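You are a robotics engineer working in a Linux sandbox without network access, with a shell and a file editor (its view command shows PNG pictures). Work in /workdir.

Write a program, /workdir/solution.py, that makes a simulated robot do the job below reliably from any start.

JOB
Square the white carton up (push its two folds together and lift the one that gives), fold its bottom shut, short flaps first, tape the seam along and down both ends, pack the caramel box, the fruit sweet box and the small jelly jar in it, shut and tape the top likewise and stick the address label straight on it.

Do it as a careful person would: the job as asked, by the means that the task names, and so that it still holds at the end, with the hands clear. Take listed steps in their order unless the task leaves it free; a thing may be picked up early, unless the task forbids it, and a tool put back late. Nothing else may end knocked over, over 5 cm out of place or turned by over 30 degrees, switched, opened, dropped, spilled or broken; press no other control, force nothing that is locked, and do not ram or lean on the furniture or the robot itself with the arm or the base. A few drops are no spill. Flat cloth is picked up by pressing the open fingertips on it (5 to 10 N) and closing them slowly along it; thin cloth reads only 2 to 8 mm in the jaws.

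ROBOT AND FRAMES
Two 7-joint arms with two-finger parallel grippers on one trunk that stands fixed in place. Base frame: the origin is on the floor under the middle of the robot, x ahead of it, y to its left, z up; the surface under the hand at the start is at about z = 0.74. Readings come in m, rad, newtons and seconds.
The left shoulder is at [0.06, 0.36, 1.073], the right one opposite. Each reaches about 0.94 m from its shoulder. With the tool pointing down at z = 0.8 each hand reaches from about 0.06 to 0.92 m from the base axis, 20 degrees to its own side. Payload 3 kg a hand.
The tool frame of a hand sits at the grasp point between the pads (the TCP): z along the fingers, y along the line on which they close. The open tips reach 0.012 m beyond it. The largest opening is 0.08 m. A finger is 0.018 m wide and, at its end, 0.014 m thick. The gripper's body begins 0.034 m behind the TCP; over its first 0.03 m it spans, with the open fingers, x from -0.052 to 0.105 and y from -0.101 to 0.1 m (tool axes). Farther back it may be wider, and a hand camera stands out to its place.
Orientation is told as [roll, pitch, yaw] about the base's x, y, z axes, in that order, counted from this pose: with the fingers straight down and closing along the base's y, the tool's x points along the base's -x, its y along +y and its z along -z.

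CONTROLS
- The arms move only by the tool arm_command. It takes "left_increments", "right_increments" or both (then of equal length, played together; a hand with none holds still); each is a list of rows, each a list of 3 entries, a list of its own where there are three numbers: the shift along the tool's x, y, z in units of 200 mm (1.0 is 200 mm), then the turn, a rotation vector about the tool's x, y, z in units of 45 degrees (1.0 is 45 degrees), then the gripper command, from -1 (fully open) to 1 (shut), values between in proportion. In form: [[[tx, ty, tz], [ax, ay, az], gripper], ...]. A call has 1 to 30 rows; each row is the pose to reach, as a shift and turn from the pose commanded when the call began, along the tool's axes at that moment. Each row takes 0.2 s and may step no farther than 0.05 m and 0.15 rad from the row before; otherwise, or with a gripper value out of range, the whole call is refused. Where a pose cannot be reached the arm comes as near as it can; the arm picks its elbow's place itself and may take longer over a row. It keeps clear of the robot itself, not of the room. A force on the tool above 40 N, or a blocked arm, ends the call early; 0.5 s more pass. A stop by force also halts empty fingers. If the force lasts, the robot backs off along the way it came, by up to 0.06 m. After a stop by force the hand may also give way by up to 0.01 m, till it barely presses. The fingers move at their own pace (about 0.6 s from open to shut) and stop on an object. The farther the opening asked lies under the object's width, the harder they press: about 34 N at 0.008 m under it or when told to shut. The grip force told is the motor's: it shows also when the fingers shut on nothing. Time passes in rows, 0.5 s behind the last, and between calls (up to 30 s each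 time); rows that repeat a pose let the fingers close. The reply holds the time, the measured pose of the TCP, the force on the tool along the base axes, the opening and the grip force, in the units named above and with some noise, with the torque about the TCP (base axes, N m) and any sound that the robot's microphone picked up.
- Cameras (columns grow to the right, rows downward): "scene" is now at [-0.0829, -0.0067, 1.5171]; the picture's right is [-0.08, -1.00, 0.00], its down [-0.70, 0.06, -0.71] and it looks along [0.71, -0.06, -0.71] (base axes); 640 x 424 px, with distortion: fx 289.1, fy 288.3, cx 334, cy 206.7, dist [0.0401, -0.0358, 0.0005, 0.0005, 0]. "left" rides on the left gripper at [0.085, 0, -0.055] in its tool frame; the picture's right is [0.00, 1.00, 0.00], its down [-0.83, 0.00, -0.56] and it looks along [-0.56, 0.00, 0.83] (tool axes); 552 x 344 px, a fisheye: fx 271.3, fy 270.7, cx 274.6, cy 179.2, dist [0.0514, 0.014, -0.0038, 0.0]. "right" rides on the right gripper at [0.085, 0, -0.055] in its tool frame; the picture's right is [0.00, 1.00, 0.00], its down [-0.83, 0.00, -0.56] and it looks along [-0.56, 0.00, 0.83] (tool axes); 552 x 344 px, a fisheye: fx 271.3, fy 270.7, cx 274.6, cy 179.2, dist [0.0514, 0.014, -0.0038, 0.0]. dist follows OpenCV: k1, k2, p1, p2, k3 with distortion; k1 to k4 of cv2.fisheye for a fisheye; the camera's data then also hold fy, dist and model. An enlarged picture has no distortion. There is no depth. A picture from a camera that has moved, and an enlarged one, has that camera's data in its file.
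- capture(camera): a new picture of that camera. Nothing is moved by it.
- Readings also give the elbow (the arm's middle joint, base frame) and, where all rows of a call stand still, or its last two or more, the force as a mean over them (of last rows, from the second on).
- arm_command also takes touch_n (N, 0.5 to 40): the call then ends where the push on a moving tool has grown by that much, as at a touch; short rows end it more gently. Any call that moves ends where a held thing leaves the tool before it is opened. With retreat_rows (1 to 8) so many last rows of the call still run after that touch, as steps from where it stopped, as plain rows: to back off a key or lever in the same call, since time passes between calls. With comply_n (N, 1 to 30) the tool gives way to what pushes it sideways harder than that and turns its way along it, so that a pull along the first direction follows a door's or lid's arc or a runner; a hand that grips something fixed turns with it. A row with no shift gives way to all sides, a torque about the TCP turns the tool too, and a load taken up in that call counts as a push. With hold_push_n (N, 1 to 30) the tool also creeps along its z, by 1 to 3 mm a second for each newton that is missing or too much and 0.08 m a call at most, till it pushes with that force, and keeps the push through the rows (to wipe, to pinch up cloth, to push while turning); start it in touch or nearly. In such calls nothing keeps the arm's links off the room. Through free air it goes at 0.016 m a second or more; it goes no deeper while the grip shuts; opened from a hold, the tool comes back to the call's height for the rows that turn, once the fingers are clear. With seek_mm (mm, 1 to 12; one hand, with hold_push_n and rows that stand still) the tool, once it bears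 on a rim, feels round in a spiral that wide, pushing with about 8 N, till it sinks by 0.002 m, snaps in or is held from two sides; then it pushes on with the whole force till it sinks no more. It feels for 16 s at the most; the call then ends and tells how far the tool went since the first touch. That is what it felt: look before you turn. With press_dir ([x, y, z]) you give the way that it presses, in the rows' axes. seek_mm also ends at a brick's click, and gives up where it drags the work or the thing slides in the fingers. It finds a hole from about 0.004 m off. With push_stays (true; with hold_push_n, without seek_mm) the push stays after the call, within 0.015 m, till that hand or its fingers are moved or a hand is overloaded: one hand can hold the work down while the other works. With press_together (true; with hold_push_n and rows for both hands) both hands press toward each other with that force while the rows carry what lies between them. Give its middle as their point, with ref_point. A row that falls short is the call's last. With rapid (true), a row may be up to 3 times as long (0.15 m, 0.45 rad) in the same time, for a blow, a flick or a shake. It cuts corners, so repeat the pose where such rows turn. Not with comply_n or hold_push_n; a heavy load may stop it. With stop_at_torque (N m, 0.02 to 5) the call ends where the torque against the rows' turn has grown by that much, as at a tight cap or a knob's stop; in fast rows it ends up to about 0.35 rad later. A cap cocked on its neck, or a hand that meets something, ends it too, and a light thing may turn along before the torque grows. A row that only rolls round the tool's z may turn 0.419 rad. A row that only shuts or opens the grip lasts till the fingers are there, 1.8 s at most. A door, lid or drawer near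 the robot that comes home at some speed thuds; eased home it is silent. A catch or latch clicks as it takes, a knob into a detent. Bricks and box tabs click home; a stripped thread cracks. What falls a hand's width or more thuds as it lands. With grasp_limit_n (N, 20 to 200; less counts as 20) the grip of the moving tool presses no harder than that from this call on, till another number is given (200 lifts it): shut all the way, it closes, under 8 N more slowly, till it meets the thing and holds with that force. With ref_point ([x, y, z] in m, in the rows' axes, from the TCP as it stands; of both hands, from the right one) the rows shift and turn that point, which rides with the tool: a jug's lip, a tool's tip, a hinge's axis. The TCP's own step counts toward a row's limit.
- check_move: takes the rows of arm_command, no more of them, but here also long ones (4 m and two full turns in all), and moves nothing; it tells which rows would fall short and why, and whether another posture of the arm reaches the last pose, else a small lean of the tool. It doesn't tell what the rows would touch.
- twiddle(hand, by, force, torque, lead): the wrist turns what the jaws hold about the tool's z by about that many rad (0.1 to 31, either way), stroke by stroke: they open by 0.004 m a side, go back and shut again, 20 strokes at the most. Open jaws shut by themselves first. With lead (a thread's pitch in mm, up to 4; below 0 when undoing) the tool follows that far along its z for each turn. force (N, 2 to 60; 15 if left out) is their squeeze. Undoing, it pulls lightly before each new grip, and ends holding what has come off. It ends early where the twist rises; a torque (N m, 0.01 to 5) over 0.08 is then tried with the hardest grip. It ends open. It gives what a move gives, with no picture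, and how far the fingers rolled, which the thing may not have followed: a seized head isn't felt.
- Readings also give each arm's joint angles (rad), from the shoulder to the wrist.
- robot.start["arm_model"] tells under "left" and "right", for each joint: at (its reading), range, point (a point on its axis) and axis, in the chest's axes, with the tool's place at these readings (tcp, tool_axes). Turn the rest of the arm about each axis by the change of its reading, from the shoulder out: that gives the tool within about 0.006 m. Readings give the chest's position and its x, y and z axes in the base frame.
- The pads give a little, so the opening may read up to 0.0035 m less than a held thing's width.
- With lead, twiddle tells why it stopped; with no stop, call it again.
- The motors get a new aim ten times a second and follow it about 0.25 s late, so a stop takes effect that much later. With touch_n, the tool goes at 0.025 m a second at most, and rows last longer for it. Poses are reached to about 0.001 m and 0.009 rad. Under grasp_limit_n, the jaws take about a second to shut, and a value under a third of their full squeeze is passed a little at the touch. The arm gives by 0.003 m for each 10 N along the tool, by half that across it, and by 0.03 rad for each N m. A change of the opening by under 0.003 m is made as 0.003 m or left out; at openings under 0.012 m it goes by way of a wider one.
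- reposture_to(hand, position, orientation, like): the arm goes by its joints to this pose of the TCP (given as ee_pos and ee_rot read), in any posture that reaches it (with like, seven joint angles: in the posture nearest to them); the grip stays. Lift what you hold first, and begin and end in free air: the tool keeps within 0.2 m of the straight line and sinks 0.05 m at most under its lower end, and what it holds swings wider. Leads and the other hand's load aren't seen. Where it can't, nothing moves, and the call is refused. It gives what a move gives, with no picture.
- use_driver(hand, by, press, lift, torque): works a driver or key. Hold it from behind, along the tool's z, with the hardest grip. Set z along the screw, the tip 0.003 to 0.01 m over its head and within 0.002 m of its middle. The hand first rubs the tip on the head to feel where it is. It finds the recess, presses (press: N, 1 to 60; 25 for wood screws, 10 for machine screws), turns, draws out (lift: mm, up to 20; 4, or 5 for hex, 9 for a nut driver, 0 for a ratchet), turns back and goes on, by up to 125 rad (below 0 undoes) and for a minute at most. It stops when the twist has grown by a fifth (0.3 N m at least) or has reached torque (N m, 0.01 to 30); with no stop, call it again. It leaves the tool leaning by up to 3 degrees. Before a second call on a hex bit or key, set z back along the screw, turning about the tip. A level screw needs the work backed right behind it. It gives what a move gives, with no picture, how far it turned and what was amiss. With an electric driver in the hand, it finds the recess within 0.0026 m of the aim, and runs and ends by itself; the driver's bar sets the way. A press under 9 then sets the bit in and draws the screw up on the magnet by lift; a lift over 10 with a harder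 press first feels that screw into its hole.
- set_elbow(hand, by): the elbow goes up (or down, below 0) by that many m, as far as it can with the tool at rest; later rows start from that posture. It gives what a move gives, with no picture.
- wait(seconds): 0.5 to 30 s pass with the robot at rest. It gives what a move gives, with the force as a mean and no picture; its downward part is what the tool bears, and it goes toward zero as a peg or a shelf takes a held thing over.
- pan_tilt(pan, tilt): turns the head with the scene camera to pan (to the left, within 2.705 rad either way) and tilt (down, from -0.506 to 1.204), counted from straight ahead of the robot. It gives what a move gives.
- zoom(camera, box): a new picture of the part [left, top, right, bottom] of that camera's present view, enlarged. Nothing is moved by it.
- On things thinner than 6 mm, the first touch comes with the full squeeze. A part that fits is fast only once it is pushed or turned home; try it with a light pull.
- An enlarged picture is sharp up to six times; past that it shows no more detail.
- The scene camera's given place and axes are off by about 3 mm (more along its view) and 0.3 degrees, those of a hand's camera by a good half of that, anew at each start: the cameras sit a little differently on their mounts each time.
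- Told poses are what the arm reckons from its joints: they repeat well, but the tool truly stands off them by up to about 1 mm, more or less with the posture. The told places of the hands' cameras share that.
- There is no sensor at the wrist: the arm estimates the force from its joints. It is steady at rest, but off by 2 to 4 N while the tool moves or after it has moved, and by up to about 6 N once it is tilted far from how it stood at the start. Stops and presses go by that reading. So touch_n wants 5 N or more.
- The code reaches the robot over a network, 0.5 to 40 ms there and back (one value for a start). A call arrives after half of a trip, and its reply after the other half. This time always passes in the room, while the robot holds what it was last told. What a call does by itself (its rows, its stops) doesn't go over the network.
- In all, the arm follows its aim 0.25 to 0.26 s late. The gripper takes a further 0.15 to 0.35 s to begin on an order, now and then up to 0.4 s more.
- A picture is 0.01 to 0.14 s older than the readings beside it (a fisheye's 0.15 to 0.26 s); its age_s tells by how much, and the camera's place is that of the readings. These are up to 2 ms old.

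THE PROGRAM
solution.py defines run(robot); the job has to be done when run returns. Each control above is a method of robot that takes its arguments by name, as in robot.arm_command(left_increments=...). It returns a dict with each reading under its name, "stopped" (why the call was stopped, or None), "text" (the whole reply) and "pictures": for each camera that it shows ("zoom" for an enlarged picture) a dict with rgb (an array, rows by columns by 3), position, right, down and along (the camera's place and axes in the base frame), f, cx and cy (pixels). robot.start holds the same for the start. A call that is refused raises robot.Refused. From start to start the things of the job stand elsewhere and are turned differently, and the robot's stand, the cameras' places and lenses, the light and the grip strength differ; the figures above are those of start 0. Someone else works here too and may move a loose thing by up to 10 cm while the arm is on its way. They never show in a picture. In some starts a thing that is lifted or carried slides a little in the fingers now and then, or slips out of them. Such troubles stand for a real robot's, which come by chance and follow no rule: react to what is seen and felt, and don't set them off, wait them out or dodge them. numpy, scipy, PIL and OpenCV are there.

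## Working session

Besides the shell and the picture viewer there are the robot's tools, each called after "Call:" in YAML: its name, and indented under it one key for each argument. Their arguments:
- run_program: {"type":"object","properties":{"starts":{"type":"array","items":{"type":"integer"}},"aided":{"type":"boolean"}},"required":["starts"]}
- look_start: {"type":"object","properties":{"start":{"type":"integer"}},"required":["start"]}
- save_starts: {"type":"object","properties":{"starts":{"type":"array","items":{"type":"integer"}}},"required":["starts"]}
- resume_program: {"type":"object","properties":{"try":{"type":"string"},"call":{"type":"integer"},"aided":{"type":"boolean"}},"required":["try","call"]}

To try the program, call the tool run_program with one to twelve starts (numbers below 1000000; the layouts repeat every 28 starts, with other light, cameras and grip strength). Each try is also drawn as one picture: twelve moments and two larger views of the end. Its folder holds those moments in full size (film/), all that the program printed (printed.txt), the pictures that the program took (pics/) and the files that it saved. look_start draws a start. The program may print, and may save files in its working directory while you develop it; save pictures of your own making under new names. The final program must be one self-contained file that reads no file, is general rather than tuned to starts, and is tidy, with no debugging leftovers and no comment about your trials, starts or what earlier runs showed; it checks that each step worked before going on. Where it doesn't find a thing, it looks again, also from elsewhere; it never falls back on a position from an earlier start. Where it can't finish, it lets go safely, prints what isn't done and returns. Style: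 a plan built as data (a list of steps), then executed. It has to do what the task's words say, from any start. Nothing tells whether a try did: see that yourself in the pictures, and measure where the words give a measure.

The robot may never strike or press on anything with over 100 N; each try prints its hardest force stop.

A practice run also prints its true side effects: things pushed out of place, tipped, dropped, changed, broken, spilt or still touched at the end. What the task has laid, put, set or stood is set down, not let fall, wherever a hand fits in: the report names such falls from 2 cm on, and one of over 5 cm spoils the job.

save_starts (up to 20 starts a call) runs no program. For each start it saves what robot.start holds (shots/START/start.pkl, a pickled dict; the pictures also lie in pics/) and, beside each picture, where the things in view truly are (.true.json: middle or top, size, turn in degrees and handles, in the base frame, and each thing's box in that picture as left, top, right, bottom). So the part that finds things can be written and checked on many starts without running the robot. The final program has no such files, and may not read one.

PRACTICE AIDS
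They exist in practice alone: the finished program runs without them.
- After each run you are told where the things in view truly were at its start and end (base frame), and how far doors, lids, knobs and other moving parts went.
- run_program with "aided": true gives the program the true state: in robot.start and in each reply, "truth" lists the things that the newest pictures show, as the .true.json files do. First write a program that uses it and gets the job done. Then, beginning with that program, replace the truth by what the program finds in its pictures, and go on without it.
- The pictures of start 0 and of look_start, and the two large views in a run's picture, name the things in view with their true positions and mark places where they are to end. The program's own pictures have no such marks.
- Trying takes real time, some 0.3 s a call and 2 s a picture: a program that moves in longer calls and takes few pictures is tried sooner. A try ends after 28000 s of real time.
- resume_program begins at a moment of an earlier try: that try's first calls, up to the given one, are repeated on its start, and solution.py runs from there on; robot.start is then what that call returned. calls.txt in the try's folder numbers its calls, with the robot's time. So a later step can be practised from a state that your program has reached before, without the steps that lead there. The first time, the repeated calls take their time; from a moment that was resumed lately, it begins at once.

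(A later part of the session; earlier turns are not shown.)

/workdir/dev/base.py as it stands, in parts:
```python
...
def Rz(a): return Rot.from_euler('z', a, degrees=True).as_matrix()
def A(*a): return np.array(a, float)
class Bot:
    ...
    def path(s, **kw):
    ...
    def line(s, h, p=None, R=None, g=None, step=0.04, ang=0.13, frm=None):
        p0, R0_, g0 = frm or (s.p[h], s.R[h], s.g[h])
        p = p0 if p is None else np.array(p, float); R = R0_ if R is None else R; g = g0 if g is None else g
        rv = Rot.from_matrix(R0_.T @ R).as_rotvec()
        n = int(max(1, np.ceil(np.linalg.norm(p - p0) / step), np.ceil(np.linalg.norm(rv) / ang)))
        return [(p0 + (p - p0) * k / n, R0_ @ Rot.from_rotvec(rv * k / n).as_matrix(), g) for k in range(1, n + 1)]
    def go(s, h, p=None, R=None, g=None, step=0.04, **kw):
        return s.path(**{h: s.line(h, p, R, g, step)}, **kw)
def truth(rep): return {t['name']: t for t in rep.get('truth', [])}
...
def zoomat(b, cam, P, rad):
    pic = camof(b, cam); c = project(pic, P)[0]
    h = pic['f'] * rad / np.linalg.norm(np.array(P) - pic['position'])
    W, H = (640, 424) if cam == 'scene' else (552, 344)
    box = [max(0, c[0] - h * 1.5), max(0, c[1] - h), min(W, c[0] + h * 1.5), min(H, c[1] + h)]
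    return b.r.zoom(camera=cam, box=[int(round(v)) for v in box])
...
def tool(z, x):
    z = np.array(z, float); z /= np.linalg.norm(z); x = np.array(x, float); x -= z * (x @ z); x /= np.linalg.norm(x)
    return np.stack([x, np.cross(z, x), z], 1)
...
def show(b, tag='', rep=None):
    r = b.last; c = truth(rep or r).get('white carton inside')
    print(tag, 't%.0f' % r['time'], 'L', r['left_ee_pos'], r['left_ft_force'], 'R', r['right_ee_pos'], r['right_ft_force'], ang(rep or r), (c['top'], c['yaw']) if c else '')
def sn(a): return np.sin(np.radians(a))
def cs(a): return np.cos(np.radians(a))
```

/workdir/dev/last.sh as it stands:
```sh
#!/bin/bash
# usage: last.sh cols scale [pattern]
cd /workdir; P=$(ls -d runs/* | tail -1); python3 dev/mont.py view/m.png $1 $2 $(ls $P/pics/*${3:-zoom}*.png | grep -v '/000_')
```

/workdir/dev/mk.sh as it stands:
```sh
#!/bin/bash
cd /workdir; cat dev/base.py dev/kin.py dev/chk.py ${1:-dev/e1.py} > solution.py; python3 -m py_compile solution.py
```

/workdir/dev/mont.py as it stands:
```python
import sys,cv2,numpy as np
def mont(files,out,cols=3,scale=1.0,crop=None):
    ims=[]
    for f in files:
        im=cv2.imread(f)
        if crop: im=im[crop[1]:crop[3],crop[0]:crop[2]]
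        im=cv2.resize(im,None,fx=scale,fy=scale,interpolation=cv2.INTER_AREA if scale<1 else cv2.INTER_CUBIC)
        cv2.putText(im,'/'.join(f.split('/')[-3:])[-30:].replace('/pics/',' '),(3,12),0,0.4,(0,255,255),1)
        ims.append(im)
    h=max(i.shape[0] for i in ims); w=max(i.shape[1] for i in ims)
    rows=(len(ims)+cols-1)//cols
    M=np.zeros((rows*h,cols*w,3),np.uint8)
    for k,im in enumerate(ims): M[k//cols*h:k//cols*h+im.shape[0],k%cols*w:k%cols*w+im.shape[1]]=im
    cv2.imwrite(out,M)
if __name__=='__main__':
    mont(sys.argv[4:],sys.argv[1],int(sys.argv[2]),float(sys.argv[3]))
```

Call:
run_program:
  starts: [20]
  aided: true

```text
start 20: the program ran to its end; ended at 25 s after 19 calls; force stops 0; side effects: gift carton is still touched; gift carton right is still touched; gift carton left is still touched; picture: runs/011_start20/film.png
truly, at the start (base frame, m): white carton middle [0.556, -0.059, 0.742], turned -78.0 degrees; caramel box middle [0.693, 0.192, 0.757], turned 68.0 degrees; white carton inside top [0.51, -0.068, 0.828], turned -78.0 degrees; fruit sweet box middle [0.559, 0.241, 0.755], turned 117.0 degrees; small jelly jar middle [0.862, 0.005, 0.769], turned 155.0 degrees; address label middle [0.476, -0.594, 0.815], turned -94.0 degrees; white carton back bottom flap middle [0.496, -0.244, 0.752], turned to 0.0 degrees (shut 90.0, open 0.0); white carton back wall middle [0.59, -0.225, 0.752], turned to 178.0 degrees (shut 90.0, open 0.0); white carton left wall middle [0.549, -0.024, 0.749], turned to 2.0 degrees (shut 90.0, open 0.0); white carton left top flap middle [0.64, -0.006, 0.749], turned to 0.0 degrees (shut 90.0, open 0.0); white carton back top flap middle [0.685, -0.206, 0.752], turned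 to 0.0 degrees (shut 90.0, open 0.0); white carton left bottom flap middle [0.459, -0.043, 0.749], turned to 0.0 degrees (shut 90.0, open 0.0); white carton front top flap middle [0.651, -0.039, 0.742], turned to 0.0 degrees (shut 90.0, open 0.0); white carton front bottom flap middle [0.462, -0.078, 0.742], turned to 0.0 degrees (shut 90.0, open 0.0); red tape gun middle [0.759, -0.453, 0.769], turned -1.0 degrees; label feeder middle [0.502, -0.596, 0.777], turned -94.0 degrees
truly, at the end (base frame, m): white carton middle [0.55, -0.035, 0.748], turned -78.0 degrees; caramel box middle [0.693, 0.192, 0.757], turned 68.0 degrees; white carton inside top [0.503, -0.04, 0.835], turned -78.0 degrees; fruit sweet box middle [0.559, 0.241, 0.755], turned 117.0 degrees; small jelly jar middle [0.862, 0.005, 0.769], turned 155.0 degrees; address label middle [0.476, -0.594, 0.815], turned -94.0 degrees; white carton left wall middle [0.543, 0.0, 0.753], turned to 2.1 degrees (shut 90.0, open 0.0); white carton left bottom flap middle [0.452, -0.019, 0.753], turned to 0.0 degrees (shut 90.0, open 0.0); white carton back wall middle [0.585, -0.2, 0.767], turned to 177.9 degrees (shut 90.0, open 0.0); white carton left top flap middle [0.633, 0.019, 0.753], turned to 0.0 degrees (shut 90.0, open 0.0); white carton front bottom flap middle [0.456, -0.054, 0.748], turned to 0.0 degrees (shut 90.0, open 0.0); white carton back bottom flap middle [0.491, -0.22, 0.767], turned to 0.0 degrees (shut 90.0, open 0.0); white carton front top flap middle [0.644, -0.015, 0.748], turned to 0.0 degrees (shut 90.0, open 0.0); white carton back top flap middle [0.679, -0.18, 0.767], turned to 0.0 degrees (shut 90.0, open 0.0); red tape gun middle [0.759, -0.453, 0.769], turned -1.0 degrees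; label feeder middle [0.502, -0.596, 0.777], turned -94.0 degrees
truly, parts that move: white carton back bottom flap turns from 90 (shut) to 0 (open) degrees: 0 at the start, 0 to 0 on the way, 0 at the end; white carton back wall turns from 90 (shut) to 0 (open) degrees: 178 at the start, 177.9 to 178 on the way, 177.9 at the end; white carton left wall turns from 90 (shut) to 0 (open) degrees: 2 at the start, 2 to 2.1 on the way, 2.1 at the end; white carton left top flap turns from 90 (shut) to 0 (open) degrees: 0 at the start, 0 to 0 on the way, 0 at the end; white carton back top flap turns from 90 (shut) to 0 (open) degrees: 0 at the start, 0 to 0 on the way, 0 at the end; white carton left bottom flap turns from 90 (shut) to 0 (open) degrees: 0 at the start, 0 to 0 on the way, 0 at the end; white carton front top flap turns from 90 (shut) to 0 (open) degrees: 0 at the start, 0 to 0 on the way, 0 at the end; white carton front bottom flap turns from 90 (shut) to 0 (open) degrees: 0 at the start, 0 to 0 on the way, 0 at the end
STOP row 6 (left hand): changed by as much as was asked
table L t6 L [0.5179, 0.0769, 0.7523] [-0.1, 1.2, -0.7] R [0.6125, -0.3677, 0.7589] [1.5, 0.7, 0.0] bbf=0 fbf=0 lbf=0 btf=0 ftf=0 ltf=0 bw=178 lw=2 ([0.51, -0.068, 0.828], -78.0)
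STOP row 6 (right hand): changed by as much as was asked
table R t8 L [0.518, 0.0769, 0.7523] [0.1, 0.6, 0.4] R [0.6125, -0.3682, 0.7535] [1.9, -0.2, -0.4] bbf=0 fbf=0 lbf=0 btf=0 ftf=0 ltf=0 bw=178 lw=2 ([0.51, -0.068, 0.828], -78.0)
STOP row 12 (right hand): changed by as much as was asked
push t12 L [0.5176, 0.0783, 0.7525] [-1.2, 1.8, -0.4] R [0.6061, -0.3414, 0.7541] [2.5, 0.3, -0.8] bbf=0 fbf=0 lbf=0 btf=0 ftf=0 ltf=0 bw=178 lw=2 ([0.507, -0.055, 0.829], -78.0)
[ 0.28740587 -0.01034307  0.0141    ] [-0.14007029 -0.00954842  0.0123    ]
press 10 t15 L [0.5174, 0.0817, 0.7526] [-3.0, 10.1, 2.1] R [0.6062, -0.3372, 0.759] [3.0, -9.0, -0.4] bbf=0 fbf=0 lbf=0 rbf=-0 btf=0 ftf=0 ltf=0 bw=178 lw=2 ([0.506, -0.051, 0.83], -78.0)
[ 0.28331844 -0.00937203  0.019     ]
press 15 t17 L [0.5173, 0.0837, 0.7524] [-3.8, 14.6, 2.5] R [0.6055, -0.335, 0.7636] [4.5, -13.6, -0.5] bbf=0 fbf=0 lbf=0 rbf=-0 btf=0 ftf=0 ltf=0 bw=178 lw=2 ([0.505, -0.048, 0.831], -78.0)
[ 0.28102098 -0.00959933  0.0236    ]
press 20 t20 L [0.5172, 0.0858, 0.7526] [-4.4, 20.2, 5.2] R [0.6054, -0.3327, 0.7684] [4.9, -19.0, 0.1] bbf=0 fbf=0 lbf=0 rbf=-0 btf=0 ftf=0 ltf=0 bw=178 lw=2 ([0.504, -0.045, 0.833], -78.0)
[ 0.27875045 -0.00921894  0.0284    ]
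press 25 t22 L [0.5174, 0.0875, 0.7525] [-6.1, 24.4, 7.1] R [0.6043, -0.331, 0.7728] [5.9, -24.5, 0.9] bbf=0 fbf=0 lbf=0 rbf=-0 btf=0 ftf=0 ltf=0 bw=178 lw=2 ([0.504, -0.042, 0.834], -78.0)
[ 0.27685889 -0.00994146  0.0328    ]
press 30 t25 L [0.5173, 0.0893, 0.7526] [-7.1, 28.5, 8.1] R [0.6038, -0.3288, 0.7764] [6.6, -29.5, 0.5] bbf=0 fbf=0 lbf=0 rbf=-0 btf=0 ftf=0 ltf=0 bw=178 lw=2 ([0.503, -0.04, 0.835], -78.0)
[ 0.27460301 -0.00997312  0.0364    ]
```

```bash
cd /workdir; cat > dev/e1.py <<'E'
def run(robot):
    b = Bot(robot)
    def pd(d): return (b.R['right'].T @ d).tolist()
    V = -0.01
    for tl, tr, hr in [(8, 25, 0.0105), (8, 5, 0.0100), (5, -8, 0.002), (4, 25, 0.009)]:
        T = truth(robot.capture(camera='scene')); t = T['white carton inside']; C = Rz(t['yaw']); u, v, w = C.T; o = np.array(t['top']) + v * 0.0475; o[2] = 0.74
        at = lambda a, c, d: o + C @ A(a, c, d)
        RL = tool(-w * cs(tl) + u * sn(tl), -u); RR = tool(-w * cs(tr) - u * sn(tr), -u)
        pr = at(0.3, V, hr) - RR @ A(0.0088, 0, 0.012)
        b.path(left=b.line('left', at(-0.135, V, 0.06), RL, 0.0), right=b.line('right', pr + w * 0.04, RR, 0.0))
        b.path(left=b.line('left', at(-0.135, V, 0.018), RL, 0.0, step=0.01), right=b.line('right', pr, RR, 0.0, step=0.01))
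        b.go('left', at(-0.135, V, 0.005), step=0.002, touch_n=6)
        b.go('right', pr - u * 0.03, step=0.003, touch_n=6); show(b, 'push')
        zoomat(b, 'left', at(-0.125, V, 0), 0.03)
        for F in (10, 18, 26):
            b.path(right=[(b.p['right'] + w * 0.0003 * i, RR, 0.0) for i in range(1, 11)], hold_push_n=F, press_dir=pd(-u))
            now = truth(b.last)['white carton left wall']['now']
            print(tl, tr, hr, F, C.T @ (b.p['right'] - o), C.T @ (b.p['left'] - o), b.last['left_ft_force'], now)
            if now > 6: break
        if now > 2.6: break
        b.go('right', b.p['right'] + u * 0.025, step=0.005)
    zoomat(b, 'scene', at(0.08, 0, 0.05), 0.2)
E
dev/mk.sh
```

```text
(no output)
```

Call:
run_program:
  starts: [20]
  aided: true

```text
start 20: the program ran to its end; ended at 16 s after 10 calls; force stops 0; side effects: gift carton is still touched; gift carton right is still touched; gift carton back is still touched; gift carton left is still touched; picture: runs/012_start20/film.png
truly, at the start (base frame, m): white carton middle [0.556, -0.059, 0.742], turned -78.0 degrees; caramel box middle [0.693, 0.192, 0.757], turned 68.0 degrees; white carton inside top [0.51, -0.068, 0.828], turned -78.0 degrees; fruit sweet box middle [0.559, 0.241, 0.755], turned 117.0 degrees; small jelly jar middle [0.862, 0.005, 0.769], turned 155.0 degrees; address label middle [0.476, -0.594, 0.815], turned -94.0 degrees; white carton back bottom flap middle [0.496, -0.244, 0.752], turned to 0.0 degrees (shut 90.0, open 0.0); white carton back wall middle [0.59, -0.225, 0.752], turned to 178.0 degrees (shut 90.0, open 0.0); white carton left wall middle [0.549, -0.024, 0.749], turned to 2.0 degrees (shut 90.0, open 0.0);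 white carton left top flap middle [0.64, -0.006, 0.749], turned to 0.0 degrees (shut 90.0, open 0.0); white carton back top flap middle [0.685, -0.206, 0.752], turned to 0.0 degrees (shut 90.0, open 0.0); white carton left bottom flap middle [0.459, -0.043, 0.749], turned to 0.0 degrees (shut 90.0, open 0.0); white carton front top flap middle [0.651, -0.039, 0.742], turned to 0.0 degrees (shut 90.0, open 0.0); white carton front bottom flap middle [0.462, -0.078, 0.742], turned to 0.0 degrees (shut 90.0, open 0.0); red tape gun middle [0.759, -0.453, 0.769], turned -1.0 degrees; label feeder middle [0.502, -0.596, 0.777], turned -94.0 degrees
truly, at the end (base frame, m): white carton middle [0.554, -0.042, 0.742], turned -78.0 degrees; caramel box middle [0.693, 0.192, 0.757], turned 68.0 degrees; white carton inside top [0.508, -0.052, 0.828], turned -78.0 degrees; fruit sweet box middle [0.559, 0.241, 0.755], turned 117.0 degrees; small jelly jar middle [0.862, 0.005, 0.769], turned 155.0 degrees; address label middle [0.476, -0.594, 0.815], turned -94.0 degrees; white carton left wall middle [0.546, -0.007, 0.755], turned to 6.4 degrees (shut 90.0, open 0.0); white carton left bottom flap middle [0.456, -0.026, 0.755], turned to 0.0 degrees (shut 90.0, open 0.0); white carton right bottom flap middle [0.506, -0.261, 0.751], turned to -0.0 degrees (shut 90.0, open 0.0); white carton back wall middle [0.589, -0.207, 0.765], turned to 173.6 degrees (shut 90.0, open 0.0); white carton left top flap middle [0.637, 0.012, 0.755], turned to 0.0 degrees (shut 90.0, open 0.0); white carton front bottom flap middle [0.459, -0.062, 0.742], turned to 0.0 degrees (shut 90.0, open 0.0); white carton back bottom flap middle [0.495, -0.227, 0.765], turned to 0.0 degrees (shut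 90.0, open 0.0); white carton front top flap middle [0.648, -0.022, 0.742], turned to 0.0 degrees (shut 90.0, open 0.0); white carton back top flap middle [0.683, -0.187, 0.765], turned to 0.0 degrees (shut 90.0, open 0.0); red tape gun middle [0.759, -0.453, 0.769], turned -1.0 degrees
truly, parts that move: white carton back bottom flap turns from 90 (shut) to 0 (open) degrees: 0 at the start, 0 to 0 on the way, 0 at the end; white carton back wall turns from 90 (shut) to 0 (open) degrees: 178 at the start, 173.6 to 178 on the way, 173.6 at the end; white carton left wall turns from 90 (shut) to 0 (open) degrees: 2 at the start, 2 to 6.4 on the way, 6.4 at the end; white carton left top flap turns from 90 (shut) to 0 (open) degrees: 0 at the start, 0 to 0 on the way, 0 at the end; white carton back top flap turns from 90 (shut) to 0 (open) degrees: 0 at the start, 0 to 0 on the way, 0 at the end; white carton left bottom flap turns from 90 (shut) to 0 (open) degrees: 0 at the start, 0 to 0 on the way, 0 at the end; white carton front top flap turns from 90 (shut) to 0 (open) degrees: 0 at the start, 0 to 0 on the way, 0 at the end; white carton front bottom flap turns from 90 (shut) to 0 (open) degrees: 0 at the start, 0 to 0 on the way, 0 at the end
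STOP row 4 (left hand): changed by as much as was asked
STOP row 9 (right hand): changed by as much as was asked
push t8 L [0.5188, 0.0743, 0.7537] [-1.8, 0.0, 0.7] R [0.6085, -0.3492, 0.7572] [1.7, -0.4, -0.9] bbf=0 fbf=0 lbf=0 btf=0 ftf=0 ltf=0 bw=178 lw=2 ([0.509, -0.061, 0.828], -78.0)
8 25 0.0105 10 [ 0.29119748 -0.00981996  0.0214    ] [-0.13534825 -0.00993871  0.0134    ] [-1.5, 9.7, 1.4] 3.5
8 25 0.0105 18 [ 0.28795495 -0.0087218   0.0259    ] [-0.13534825 -0.00993871  0.0134    ] [-2.9, 16.1, 3.2] 5.0
8 25 0.0105 26 [ 0.28512683 -0.00904077  0.0298    ] [-0.13534825 -0.00993871  0.0134    ] [-5.8, 22.6, 5.0] 6.4
```

```bash
cd /workdir
cat > dev/e1.py <<'E'
def run(robot):
    b = Bot(robot)
    C = Rz(-78); u, v, w = C.T; o = A(0.554, -0.042, 0.74)
    at = lambda a, c, d: o + C @ A(a, c, d)
    RR = b.R['right']
    def pd(d): return (b.R['right'].T @ d).tolist()
    def now(): return truth(b.last)['white carton left wall']['now']
    b.path(right=[(b.p['right'], RR, 0.0)] * 6, hold_push_n=8, press_dir=pd(-u)); show(b)
    a0 = 6.4
    for a1 in (20, 40, 60):
        p0 = b.p['right']
        W = [(p0 + u * 0.17 * (cs(a) - cs(a0)) + w * 0.17 * (sn(a) - sn(a0)), RR, 0.0) for a in np.linspace(a0, a1, 13)[1:]]
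        m = (a0 + a1) * 0.1
        b.path(right=W, hold_push_n=7, press_dir=pd(-u * cs(m) - w * sn(m))); show(b, 'lift %d' % a1); a0 = a1
    zoomat(b, 'scene', at(0.08, 0, 0.05), 0.2)
    b.last = robot.wait(seconds=1); show(b, 'wait')
    for i in range(5):
        b.go('right', b.p['right'] + u * 0.004 - w * 0.001 * i, step=0.002); show(b, 'back')
    b.go('right', b.p['right'] + u * 0.08, step=0.01); show(b, 'off')
    for t in (1, 3, 10, 30):
        b.last = robot.wait(seconds=t); print(t, now())
    zoomat(b, 'scene', at(0.08, 0, 0.05), 0.2)
E
dev/mk.sh
```

```text
(no output)
```

Call:
resume_program:
  try: "runs/012_start20"
  call: 9
  aided: true

```text
start 20: the program ran to its end; ended at 81 s after 17 calls; force stops 0; side effects: none; picture: runs/013_start20/film.png
truly, at the start (base frame, m): white carton middle [0.556, -0.059, 0.742], turned -78.0 degrees; caramel box middle [0.693, 0.192, 0.757], turned 68.0 degrees; white carton inside top [0.51, -0.068, 0.828], turned -78.0 degrees; fruit sweet box middle [0.559, 0.241, 0.755], turned 117.0 degrees; small jelly jar middle [0.862, 0.005, 0.769], turned 155.0 degrees; address label middle [0.476, -0.594, 0.815], turned -94.0 degrees; white carton back bottom flap middle [0.496, -0.244, 0.752], turned to 0.0 degrees (shut 90.0, open 0.0); white carton back wall middle [0.59, -0.225, 0.752], turned to 178.0 degrees (shut 90.0, open 0.0); white carton left wall middle [0.549, -0.024, 0.749], turned to 2.0 degrees (shut 90.0, open 0.0); white carton left top flap middle [0.64, -0.006, 0.749], turned to 0.0 degrees (shut 90.0, open 0.0); white carton back top flap middle [0.685, -0.206, 0.752], turned to 0.0 degrees (shut 90.0, open 0.0); white carton left bottom flap middle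 [0.459, -0.043, 0.749], turned to 0.0 degrees (shut 90.0, open 0.0); white carton front top flap middle [0.651, -0.039, 0.742], turned to 0.0 degrees (shut 90.0, open 0.0); white carton front bottom flap middle [0.462, -0.078, 0.742], turned to 0.0 degrees (shut 90.0, open 0.0); red tape gun middle [0.759, -0.453, 0.769], turned -1.0 degrees; label feeder middle [0.502, -0.596, 0.777], turned -94.0 degrees
truly, at the end (base frame, m): white carton middle [0.555, -0.053, 0.742], turned -78.0 degrees; caramel box middle [0.693, 0.192, 0.757], turned 68.0 degrees; white carton inside top [0.509, -0.063, 0.828], turned -78.0 degrees; fruit sweet box middle [0.559, 0.241, 0.755], turned 117.0 degrees; small jelly jar middle [0.862, 0.005, 0.769], turned 155.0 degrees; address label middle [0.476, -0.594, 0.815], turned -94.0 degrees; white carton left wall middle [0.547, -0.017, 0.759], turned to 9.3 degrees (shut 90.0, open 0.0); white carton left bottom flap middle [0.457, -0.037, 0.759], turned to -0.0 degrees (shut 90.0, open 0.0); white carton left top flap middle [0.638, 0.002, 0.759], turned to -0.0 degrees (shut 90.0, open 0.0); white carton front bottom flap middle [0.46, -0.073, 0.742], turned to 0.0 degrees (shut 90.0, open 0.0); white carton front top flap middle [0.649, -0.033, 0.742], turned to -0.0 degrees (shut 90.0, open 0.0); white carton back wall middle [0.589, -0.217, 0.773], turned to 170.7 degrees (shut 90.0, open 0.0); white carton right bottom flap middle [0.506, -0.272, 0.755], turned to -0.1 degrees (shut 90.0, open 0.0); white carton right top flap middle [0.687, -0.234, 0.755], turned to -0.1 degrees (shut 90.0, open 0.0); red tape gun middle [0.759, -0.453, 0.769], turned -1.0 degrees; white carton back bottom flap middle [0.495, -0.237, 0.773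], turned to 0.0 degrees (shut 90.0, open 0.0)
truly, parts that move: white carton back bottom flap turns from 90 (shut) to 0 (open) degrees: 0 at the start, 0 to 0 on the way, 0 at the end; white carton back wall turns from 90 (shut) to 0 (open) degrees: 178 at the start, 130.5 to 178 on the way, 170.7 at the end; white carton left wall turns from 90 (shut) to 0 (open) degrees: 2 at the start, 2 to 49.5 on the way, 9.3 at the end; white carton left top flap turns from 90 (shut) to 0 (open) degrees: 0 at the start, 0 to 0 on the way, -0 at the end; white carton back top flap turns from 90 (shut) to 0 (open) degrees: 0 at the start, 0 to 0 on the way, 0 at the end; white carton left bottom flap turns from 90 (shut) to 0 (open) degrees: 0 at the start, 0 to 0 on the way, -0 at the end; white carton front top flap turns from 90 (shut) to 0 (open) degrees: 0 at the start, 0 to 0 on the way, -0 at the end; white carton front bottom flap turns from 90 (shut) to 0 (open) degrees: 0 at the start, 0 to 0 on the way, 0 at the end
 t17 L [0.519, 0.0785, 0.7535] [-4.7, 11.9, 2.2] R [0.6071, -0.3444, 0.7676] [3.1, -10.5, 1.0] bbf=0 fbf=0 lbf=0 btf=0 ftf=0 ltf=0 bw=174 lw=6 ([0.509, -0.057, 0.828], -78.0)
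lift 20 t20 L [0.5189, 0.0776, 0.7533] [-3.6, 9.5, 1.7] R [0.6071, -0.3406, 0.8065] [1.2, -7.7, 0.2] bbf=0 fbf=0 lbf=0 btf=0 ftf=0 ltf=0 bw=170 lw=10 ([0.508, -0.052, 0.836], -78.0)
lift 40 t23 L [0.5189, 0.0775, 0.7533] [-3.2, 8.7, 1.3] R [0.6034, -0.323, 0.8593] [3.1, -4.7, 0.4] bbf=0 fbf=0 lbf=0 btf=0 ftf=0 ltf=0 bw=155 lw=25 ([0.507, -0.05, 0.84], -78.0)
lift 60 t26 L [0.519, 0.0759, 0.7534] [-2.1, 4.9, 1.4] R [0.5948, -0.2848, 0.8982] [1.9, -2.0, 0.1] bbf=0 fbf=0 lbf=0 btf=0 ftf=0 ltf=0 bw=131 lw=49 ([0.508, -0.056, 0.835], -78.0)
wait t28 L [0.519, 0.0757, 0.7534] [-1.8, 4.2, 1.2] R [0.5948, -0.2847, 0.8982] [1.8, -1.8, 0.0] bbf=0 fbf=0 lbf=0 rbf=-0 btf=0 ftf=0 ltf=0 bw=130 lw=50 rw=50 ([0.508, -0.057, 0.835], -78.0)
back t29 L [0.519, 0.0751, 0.7538] [-2.0, 3.6, 1.3] R [0.5951, -0.2877, 0.8979] [1.7, -0.7, 0.0] bbf=0 fbf=0 lbf=0 rbf=-0 btf=0 ftf=0 ltf=0 bw=132 lw=48 rw=48 ([0.508, -0.057, 0.836], -78.0)
back t30 L [0.519, 0.0748, 0.7538] [-1.5, 2.9, 0.8] R [0.5965, -0.292, 0.8971] [1.3, -0.7, -0.6] bbf=0 fbf=0 lbf=0 rbf=-0 btf=0 ftf=0 ltf=0 bw=134 lw=46 rw=46 ([0.508, -0.056, 0.837], -78.0)
back t31 L [0.5188, 0.0744, 0.7535] [-1.6, 2.5, 1.1] R [0.5974, -0.2951, 0.8949] [0.8, -1.1, 0.0] bbf=0 fbf=0 lbf=0 rbf=-0 btf=0 ftf=0 ltf=0 bw=136 lw=44 rw=44 ([0.507, -0.056, 0.837], -78.0)
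back t32 L [0.5188, 0.0742, 0.7535] [-1.2, 1.5, 0.5] R [0.5984, -0.2995, 0.892] [1.5, -1.0, -0.2] bbf=0 fbf=0 lbf=0 rbf=-0 btf=0 ftf=0 ltf=0 bw=138 lw=42 rw=42 ([0.507, -0.056, 0.837], -78.0)
back t33 L [0.5188, 0.0742, 0.7535] [-1.3, 1.2, 0.7] R [0.5989, -0.3032, 0.8874] [1.9, 0.2, 0.0] bbf=0 fbf=0 lbf=0 rbf=-0 btf=0 ftf=0 ltf=0 bw=140 lw=40 rw=40 ([0.507, -0.056, 0.837], -78.0)
off t35 L [0.5188, 0.0741, 0.7536] [-0.9, -0.1, 0.7] R [0.616, -0.3811, 0.8873] [0.9, 0.9, -0.9] bbf=0 fbf=0 lbf=-0 rbf=-0 ftf=-0 ltf=-0 bw=171 lw=9 rw=9 ([0.509, -0.063, 0.828], -78.0)
1 9.3
3 9.3
10 9.3
30 9.3
```

```bash
cd /workdir; dev/last.sh 2 0.8; cat $(ls -d runs/* | tail -1)/calls.txt | tr '\n' ';'
```

```text
1 0.0 s capture;2 2.8 s arm_command;3 4.3 s arm_command;4 5.6 s arm_command;5 7.9 s arm_command;6 8.0 s zoom;7 10.5 s arm_command;8 13.0 s arm_command;9 15.5 s arm_command;10 17.2 s arm_command;11 20.1 s arm_command;12 23.1 s arm_command;13 26.0 s arm_command;14 26.0 s zoom;15 27.5 s wait;16 28.6 s arm_command;17 29.7 s arm_command;18 30.8 s arm_command;19 31.9 s arm_command;20 33.0 s arm_command;21 35.4 s arm_command;22 36.9 s wait;23 40.4 s wait;24 50.9 s wait;25 81.4 s wait;26 81.4 s zoom;
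```

View /workdir/view/m.png

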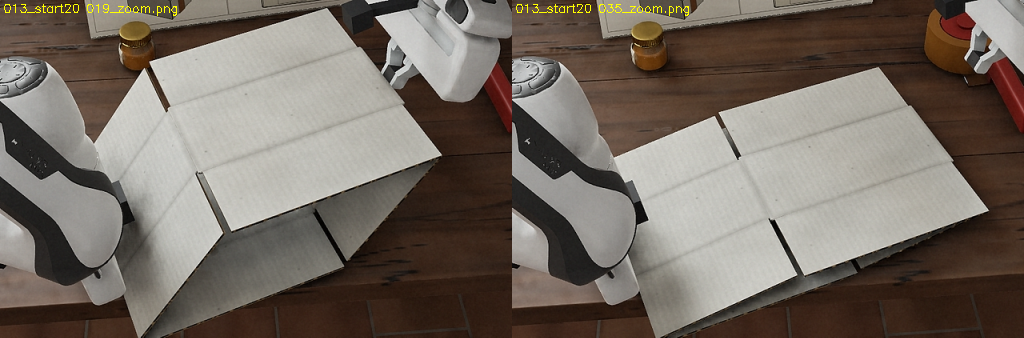

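```bash
cd /workdir; cat > dev/e1.py <<'E'
def run(robot):
    b = Bot(robot)
    C = Rz(-78); u, v, w = C.T; o = A(0.555, -0.053, 0.74)
    at = lambda a, c, d: o + C @ A(a, c, d)
    RR = tool(-w * cs(25) - u * sn(25), -u)
    def now(): return truth(b.last)['white carton left wall']['now']
    def fold(a): return at(0.1195 + 0.17 * cs(a), -0.01, 0.0035 + 0.17 * sn(a)) - RR @ A(0.0088, 0, 0.012)
    def arc(a0, a1): 
        b.path(right=[(fold(a), RR, 0.0) for a in np.linspace(a0, a1, int(abs(a1 - a0) / 1.5) + 2)[1:]]); r = b.last
        print(a1, now(), (C.T @ r['left_ft_force']).round(1), (C.T @ r['right_ft_force']).round(1), (C.T @ (truth(r)['white carton inside']['top'] - o)).round(3))
    arc(6, 10); arc(10, 20); arc(20, 35); arc(35, 50); arc(50, 65)
    RL = tool(-w * cs(21) + u * sn(21), -u)
    b.skip = ['table']
    b.go('left', b.p['left'] + b.R['left'] @ A(0.0088, 0, 0.012) - RL @ A(0.0088, 0, 0.012), RL)
    arc(65, 80); arc(80, 90)
    zoomat(b, 'scene', at(0.0, 0, 0.08), 0.2)
    for a in range(90, 35, -10): arc(a, a - 10)
    zoomat(b, 'scene', at(0.0, 0, 0.08), 0.2)
E
dev/mk.sh
```

```text
(no output)
```

Call:
resume_program:
  try: "runs/013_start20"
  call: 10
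  aided: true

```text
start 20: the program ran to its end; ended at 44 s after 16 calls; force stops 1, the hardest at 55 N; side effects: none; picture: runs/014_start20/film.png
truly, at the start (base frame, m): white carton middle [0.556, -0.059, 0.742], turned -78.0 degrees; caramel box middle [0.693, 0.192, 0.757], turned 68.0 degrees; white carton inside top [0.51, -0.068, 0.828], turned -78.0 degrees; fruit sweet box middle [0.559, 0.241, 0.755], turned 117.0 degrees; small jelly jar middle [0.862, 0.005, 0.769], turned 155.0 degrees; address label middle [0.476, -0.594, 0.815], turned -94.0 degrees; white carton back bottom flap middle [0.496, -0.244, 0.752], turned to 0.0 degrees (shut 90.0, open 0.0); white carton back wall middle [0.59, -0.225, 0.752], turned to 178.0 degrees (shut 90.0, open 0.0); white carton left wall middle [0.549, -0.024, 0.749], turned to 2.0 degrees (shut 90.0, open 0.0); white carton left top flap middle [0.64, -0.006, 0.749], turned to 0.0 degrees (shut 90.0, open 0.0); white carton back top flap middle [0.685, -0.206, 0.752], turned to 0.0 degrees (shut 90.0, open 0.0); white carton left bottom flap middle [0.459, -0.043, 0.749], turned to 0.0 degrees (shut 90.0, open 0.0); white carton front top flap middle [0.651, -0.039, 0.742], turned to 0.0 degrees (shut 90.0, open 0.0); white carton front bottom flap middle [0.462, -0.078, 0.742], turned to 0.0 degrees (shut 90.0, open 0.0); red tape gun middle [0.759, -0.453, 0.769], turned -1.0 degrees; label feeder middle [0.502, -0.596, 0.777], turned -94.0 degrees
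truly, at the end (base frame, m): white carton middle [0.555, -0.052, 0.742], turned -79.0 degrees; caramel box middle [0.693, 0.192, 0.757], turned 68.0 degrees; white carton inside top [0.508, -0.062, 0.828], turned -79.0 degrees; fruit sweet box middle [0.559, 0.241, 0.755], turned 117.0 degrees; small jelly jar middle [0.862, 0.005, 0.769], turned 155.0 degrees; address label middle [0.476, -0.594, 0.815], turned -94.0 degrees; white carton left wall middle [0.545, -0.004, 0.791], turned to 32.7 degrees (shut 90.0, open 0.0); white carton left bottom flap middle [0.454, -0.022, 0.791], turned to 0.0 degrees (shut 90.0, open 0.0); white carton right bottom flap middle [0.502, -0.259, 0.788], turned to -0.0 degrees (shut 90.0, open 0.0); white carton back wall middle [0.583, -0.192, 0.838], turned to 147.3 degrees (shut 90.0, open 0.0); white carton left top flap middle [0.635, 0.015, 0.791], turned to 0.0 degrees (shut 90.0, open 0.0); white carton front bottom flap middle [0.46, -0.071, 0.742], turned to 0.1 degrees (shut 90.0, open 0.0); white carton back bottom flap middle [0.489, -0.211, 0.838], turned to 0.0 degrees (shut 90.0, open 0.0); white carton back top flap middle [0.677, -0.173, 0.838], turned to 0.0 degrees (shut 90.0, open 0.0); white carton front top flap middle [0.649, -0.033, 0.742], turned to 0.0 degrees (shut 90.0, open 0.0); red tape gun middle [0.759, -0.453, 0.769], turned -1.0 degrees
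truly, parts that move: white carton back bottom flap turns from 90 (shut) to 0 (open) degrees: 0 at the start, 0 to 0 on the way, 0 at the end; white carton back wall turns from 90 (shut) to 0 (open) degrees: 178 at the start, 76.3 to 178 on the way, 147.3 at the end; white carton left wall turns from 90 (shut) to 0 (open) degrees: 2 at the start, 2 to 103.7 on the way, 32.7 at the end; white carton left top flap turns from 90 (shut) to 0 (open) degrees: 0 at the start, 0 to 0 on the way, 0 at the end; white carton back top flap turns from 90 (shut) to 0 (open) degrees: 0 at the start, 0 to 0 on the way, 0 at the end; white carton left bottom flap turns from 90 (shut) to 0 (open) degrees: 0 at the start, 0 to 0 on the way, 0 at the end; white carton front top flap turns from 90 (shut) to 0 (open) degrees: 0 at the start, 0 to 0 on the way, 0 at the end; white carton front bottom flap turns from 90 (shut) to 0 (open) degrees: 0 at the start, 0 to 0.1 on the way, 0.1 at the end
10 5.9 [-6.5 -1.9  2.4] [ 5.6  1.7 -0.6] [-0.007 -0.047  0.092]
20 6.1 [-8.2 -3.7  3.8] [ 8.1 -0.4 -0.2] [-0.014 -0.047  0.1  ]
35 34.7 [-6.8 -2.5  2.8] [ 3.8  2.3 -0.1] [-0.004 -0.046  0.089]
50 49.9 [-4.7 -2.2  2.1] [ 2.6  0.7 -0.5] [-0.002 -0.046  0.089]
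65 64.8 [-10.   -2.1   5.2] [6.7 1.3 1.7] [ 0.001 -0.046  0.088]
80 81.8 [-10.7  -1.    3.9] [7.7 1.1 5.9] [ 0.005 -0.046  0.088]
90 103.7 [-3.3 -1.5  1.1] [1.2 1.6 1.2] [ 0.037 -0.047  0.089]
80 92.3 [-0.7 -1.2  2.7] [-0.2 -2.7 10.6] [ 0.035 -0.047  0.089]
70 81.2 [-0.7 -1.2  2.7] [ 4.5 -8.8 29.1] [ 0.035 -0.046  0.089]
STOP row 2 (right hand): passed its limit at 55 N (the readings are from
60 78.8 [-3.2 -1.6  7.2] [-0.8  1.5  1.1] [ 0.029 -0.046  0.088]
50 49.7 [-0.3 -0.   2. ] [1.2 0.9 0.3] [-0.001 -0.047  0.088]
40 39.8 [ 0.3 -0.5  2.1] [ 0.5  2.2 -0.2] [-0.001 -0.048  0.088]
30 32.7 [ 0.6 -1.1  2.3] [0.3 1.1 0.5] [-0.001 -0.048  0.088]
```

```bash
cd /workdir; cat runs/014_start20/calls.txt | tr '\n' ';'; cat > dev/e1.py <<'E'
def run(robot):
    b = Bot(robot)
    C = Rz(-78); u, v, w = C.T; o = A(0.555, -0.053, 0.74)
    def now(): return truth(b.last)['white carton left wall']['now']
    for i in range(10):
        r = b.go('right', b.p['right'] + u * 0.015, step=0.003)
        print(now(), (C.T @ r['left_ft_force']).round(1), (C.T @ r['right_ft_force']).round(1), (C.T @ (truth(r)['white carton inside']['top'] - o)).round(3))
    for t in (1, 10):
        b.last = robot.wait(seconds=t); print(t, now())
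E
dev/mk.sh
```

```text
1 0.0 s capture;2 2.8 s arm_command;3 4.3 s arm_command;4 5.6 s arm_command;5 7.9 s arm_command;6 8.0 s zoom;7 10.5 s arm_command;8 13.0 s arm_command;9 15.5 s arm_command;10 17.2 s arm_command;11 18.3 s arm_command;12 20.2 s arm_command;13 22.9 s arm_command;14 25.7 s arm_command;15 28.4 s arm_command;16 29.3 s arm_command;17 32.0 s arm_command;18 33.9 s arm_command;19 33.9 s zoom;20 35.8 s arm_command;21 37.8 s arm_command;22 38.6 s arm_command;23 40.5 s arm_command;24 42.4 s arm_command;25 44.3 s arm_command;26 44.4 s zoom;
```

Call:
resume_program:
  try: "runs/014_start20"
  call: 18
  aided: true

```text
start 20: the program ran to its end; ended at 62 s after 12 calls; force stops 0; side effects: none; picture: runs/015_start20/film.png
truly, at the start (base frame, m): white carton middle [0.556, -0.059, 0.742], turned -78.0 degrees; caramel box middle [0.693, 0.192, 0.757], turned 68.0 degrees; white carton inside top [0.51, -0.068, 0.828], turned -78.0 degrees; fruit sweet box middle [0.559, 0.241, 0.755], turned 117.0 degrees; small jelly jar middle [0.862, 0.005, 0.769], turned 155.0 degrees; address label middle [0.476, -0.594, 0.815], turned -94.0 degrees; white carton back bottom flap middle [0.496, -0.244, 0.752], turned to 0.0 degrees (shut 90.0, open 0.0); white carton back wall middle [0.59, -0.225, 0.752], turned to 178.0 degrees (shut 90.0, open 0.0); white carton left wall middle [0.549, -0.024, 0.749], turned to 2.0 degrees (shut 90.0, open 0.0); white carton left top flap middle [0.64, -0.006, 0.749], turned to 0.0 degrees (shut 90.0, open 0.0); white carton back top flap middle [0.685, -0.206, 0.752], turned to 0.0 degrees (shut 90.0, open 0.0); white carton left bottom flap middle [0.459, -0.043, 0.749], turned to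 0.0 degrees (shut 90.0, open 0.0); white carton front top flap middle [0.651, -0.039, 0.742], turned to 0.0 degrees (shut 90.0, open 0.0); white carton front bottom flap middle [0.462, -0.078, 0.742], turned to 0.0 degrees (shut 90.0, open 0.0); red tape gun middle [0.759, -0.453, 0.769], turned -1.0 degrees; label feeder middle [0.502, -0.596, 0.777], turned -94.0 degrees
truly, at the end (base frame, m): white carton middle [0.561, -0.081, 0.742], turned -78.0 degrees; caramel box middle [0.693, 0.192, 0.757], turned 68.0 degrees; white carton inside top [0.514, -0.09, 0.828], turned -78.0 degrees; fruit sweet box middle [0.559, 0.241, 0.755], turned 117.0 degrees; small jelly jar middle [0.862, 0.005, 0.769], turned 155.0 degrees; address label middle [0.476, -0.594, 0.815], turned -94.0 degrees; white carton left wall middle [0.55, -0.028, 0.796], turned to 36.9 degrees (shut 90.0, open 0.0); white carton back wall middle [0.589, -0.213, 0.848], turned to 143.1 degrees (shut 90.0, open 0.0); white carton left bottom flap middle [0.459, -0.048, 0.796], turned to 0.0 degrees (shut 90.0, open 0.0); white carton left top flap middle [0.64, -0.009, 0.796], turned to 0.0 degrees (shut 90.0, open 0.0); white carton back bottom flap middle [0.494, -0.233, 0.848], turned to 0.0 degrees (shut 90.0, open 0.0); white carton right bottom flap middle [0.509, -0.285, 0.793], turned to -0.0 degrees (shut 90.0, open 0.0); white carton back top flap middle [0.683, -0.193, 0.848], turned to 0.0 degrees (shut 90.0, open 0.0); white carton front bottom flap middle [0.466, -0.1, 0.742], turned to 0.0 degrees (shut 90.0, open 0.0); white carton front top flap middle [0.655, -0.061, 0.742], turned to 0.0 degrees (shut 90.0, open 0.0); red tape gun middle [0.759, -0.453, 0.769], turned -1.0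 degrees
truly, parts that move: white carton back bottom flap turns from 90 (shut) to 0 (open) degrees: 0 at the start, 0 to 0 on the way, 0 at the end; white carton back wall turns from 90 (shut) to 0 (open) degrees: 178 at the start, 76.3 to 178 on the way, 143.1 at the end; white carton left wall turns from 90 (shut) to 0 (open) degrees: 2 at the start, 2 to 103.7 on the way, 36.9 at the end; white carton left top flap turns from 90 (shut) to 0 (open) degrees: 0 at the start, 0 to 0 on the way, 0 at the end; white carton back top flap turns from 90 (shut) to 0 (open) degrees: 0 at the start, 0 to 0 on the way, 0 at the end; white carton left bottom flap turns from 90 (shut) to 0 (open) degrees: 0 at the start, 0 to 0 on the way, 0 at the end; white carton front top flap turns from 90 (shut) to 0 (open) degrees: 0 at the start, 0 to 0 on the way, 0 at the end; white carton front bottom flap turns from 90 (shut) to 0 (open) degrees: 0 at the start, 0 to 0.1 on the way, 0 at the end
99.1 [ 0.  -0.3  1.6] [-0.8  0.6  6.1] [ 0.037 -0.047  0.088]
93.8 [-0.  -0.2  1.6] [-0.7  1.1  9.1] [ 0.037 -0.047  0.088]
88.4 [-0.1 -0.3  1.6] [0.2 0.5 7.5] [ 0.037 -0.047  0.088]
83.5 [-0.  -0.2  1.6] [1.2 2.  6.3] [ 0.037 -0.047  0.088]
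78.0 [-0.1 -0.3  1.6] [0.3 2.2 1.7] [ 0.036 -0.048  0.088]
36.9 [-0.  -0.2  1.6] [-0.2  0.6 -0.2] [ 0.028 -0.048  0.088]
36.9 [-0.  -0.2  1.6] [ 0.1  1.7 -0.2] [ 0.028 -0.048  0.088]
36.9 [-0.  -0.2  1.6] [-1.5  1.5  0.4] [ 0.028 -0.048  0.088]
36.9 [-0.1 -0.2  1.6] [-1.7  0.5 -0.2] [ 0.028 -0.048  0.088]
36.9 [-0.  -0.2  1.5] [-0.9  0.9 -0.1] [ 0.028 -0.048  0.088]
1 36.9
10 36.9
```

```bash
cd /workdir; cat > dev/e1.py <<'E'
def run(robot):
    b = Bot(robot)
    C = Rz(-78); u, v, w = C.T; o = A(0.555, -0.053, 0.74)
    at = lambda a, c, d: o + C @ A(a, c, d)
    def now(): return truth(b.last)['white carton left wall']['now']
    def say(t):
        r = b.last; print(t, now(), (C.T @ r['left_ft_force']).round(1), (C.T @ r['right_ft_force']).round(1), (C.T @ (truth(r)['white carton inside']['top'] - o)).round(3))
    b.skip = ['table']
    b.go('left', b.p['left'] - u * 0.05 + w * 0.05); b.go('left', b.p['left'] + w * 0.16)
    RL = tool(-w * cs(15) + u * sn(15), -u)
    b.go('left', at(-0.09, 0, 0.2), RL, 0.06); say('above')
    b.go('left', at(-0.09, 0, 0.17), step=0.003, touch_n=5); say('on')
    b.path(left=[(b.p['left'], RL, 0.06)] * 4, hold_push_n=5, press_dir=(b.R['left'].T @ -w).tolist())
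    b.go('right', b.p['right'] + u * 0.15 + w * 0.05); say('right off')
    def arc(a1):
        a0 = now(); p0 = b.p['left']
        W = [(p0 + u * 0.17 * (cs(a) - cs(a0)) + w * 0.17 * (sn(a) - sn(a0)), RL, 0.06) for a in np.linspace(a0, a1, int(abs(a1 - a0) / 2) + 2)[1:]]
        b.path(left=W, hold_push_n=5, press_dir=(b.R['left'].T @ -w).tolist()); b.last = robot.wait(seconds=0.6); say('arc %d' % a1)
    for a in (115, 125, 135): arc(a)
    for t in (2, 10, 30):
        b.last = robot.wait(seconds=t); say('wait %d' % t)
    for i in range(8):
        b.go('left', b.p['left'] + w * 0.007 + u * 0.007, step=0.002); say('up')
    b.go('left', b.p['left'] + w * 0.03); say('free')
    b.last = robot.wait(seconds=20); say('wait')
E
dev/mk.sh
```

```text
(no output)
```

Call:
resume_program:
  try: "runs/014_start20"
  call: 18
  aided: true

```text
start 20: the program crashed; ended at 38 s after 3 calls; force stops 0; side effects: gift carton right is still touched; picture: runs/016_start20/film.png
truly, at the start (base frame, m): white carton middle [0.556, -0.059, 0.742], turned -78.0 degrees; caramel box middle [0.693, 0.192, 0.757], turned 68.0 degrees; white carton inside top [0.51, -0.068, 0.828], turned -78.0 degrees; fruit sweet box middle [0.559, 0.241, 0.755], turned 117.0 degrees; small jelly jar middle [0.862, 0.005, 0.769], turned 155.0 degrees; address label middle [0.476, -0.594, 0.815], turned -94.0 degrees; white carton back bottom flap middle [0.496, -0.244, 0.752], turned to 0.0 degrees (shut 90.0, open 0.0); white carton back wall middle [0.59, -0.225, 0.752], turned to 178.0 degrees (shut 90.0, open 0.0); white carton left wall middle [0.549, -0.024, 0.749], turned to 2.0 degrees (shut 90.0, open 0.0); white carton left top flap middle [0.64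, -0.006, 0.749], turned to 0.0 degrees (shut 90.0, open 0.0); white carton back top flap middle [0.685, -0.206, 0.752], turned to 0.0 degrees (shut 90.0, open 0.0); white carton left bottom flap middle [0.459, -0.043, 0.749], turned to 0.0 degrees (shut 90.0, open 0.0); white carton front top flap middle [0.651, -0.039, 0.742], turned to 0.0 degrees (shut 90.0, open 0.0); white carton front bottom flap middle [0.462, -0.078, 0.742], turned to 0.0 degrees (shut 90.0, open 0.0); red tape gun middle [0.759, -0.453, 0.769], turned -1.0 degrees; label feeder middle [0.502, -0.596, 0.777], turned -94.0 degrees
truly, at the end (base frame, m): white carton middle [0.562, -0.086, 0.742], turned -78.0 degrees; caramel box middle [0.693, 0.192, 0.757], turned 68.0 degrees; fruit sweet box middle [0.559, 0.241, 0.755], turned 117.0 degrees; small jelly jar middle [0.862, 0.005, 0.769], turned 155.0 degrees; address label middle [0.476, -0.594, 0.815], turned -94.0 degrees; white carton back wall middle [0.554, -0.049, 0.911], turned to 77.1 degrees (shut 90.0, open 0.0); white carton right wall middle [0.584, -0.187, 0.827], turned to 102.9 degrees (shut 90.0, open 0.0); white carton left wall middle [0.532, 0.051, 0.826], turned to 102.9 degrees (shut 90.0, open 0.0); white carton right bottom flap middle [0.494, -0.206, 0.827], turned to -0.0 degrees (shut 90.0, open 0.0); white carton back top flap middle [0.648, -0.029, 0.911], turned to 0.0 degrees (shut 90.0, open 0.0); white carton back bottom flap middle [0.46, -0.07, 0.911], turned to 0.0 degrees (shut 90.0, open 0.0); white carton right top flap middle [0.674, -0.167, 0.827], turned to -0.0 degrees (shut 90.0, open 0.0); white carton left top flap middle [0.622, 0.071, 0.826], turned to 0.0 degrees (shut 90.0, open 0.0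); white carton left bottom flap middle [0.442, 0.032, 0.826], turned to 0.0 degrees (shut 90.0, open 0.0); white carton front bottom flap middle [0.468, -0.107, 0.742], turned to 0.0 degrees (shut 90.0, open 0.0); white carton front top flap middle [0.656, -0.066, 0.742], turned to 0.0 degrees (shut 90.0, open 0.0)
truly, parts that move: white carton back bottom flap turns from 90 (shut) to 0 (open) degrees: 0 at the start, 0 to 0 on the way, 0 at the end; white carton back wall turns from 90 (shut) to 0 (open) degrees: 178 at the start, 76.3 to 178 on the way, 77.1 at the end; white carton left wall turns from 90 (shut) to 0 (open) degrees: 2 at the start, 2 to 103.7 on the way, 102.9 at the end; white carton left top flap turns from 90 (shut) to 0 (open) degrees: 0 at the start, 0 to 0 on the way, 0 at the end; white carton back top flap turns from 90 (shut) to 0 (open) degrees: 0 at the start, 0 to 0 on the way, 0 at the end; white carton left bottom flap turns from 90 (shut) to 0 (open) degrees: 0 at the start, 0 to 0 on the way, 0 at the end; white carton front top flap turns from 90 (shut) to 0 (open) degrees: 0 at the start, 0 to 0 on the way, 0 at the end; white carton front bottom flap turns from 90 (shut) to 0 (open) degrees: 0 at the start, 0 to 0 on the way, 0 at the end
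Traceback (most recent call last):
  File "solution.py", line 216, in run
    b.go('left', at(-0.09, 0, 0.2), RL, 0.06); say('above')
                                               ~~~^^^^^^^^^
  File "solution.py", line 212, in say
    r = b.last; print(t, now(), (C.T @ r['left_ft_force']).round(1), (C.T @ r['right_ft_force']).round(1), (C.T @ (truth(r)['white carton inside']['top'] - o)).round(3))
                                                                                                                   ~~~~~~~~^^^^^^^^^^^^^^^^^^^^^^^
KeyError: 'white carton inside'
```

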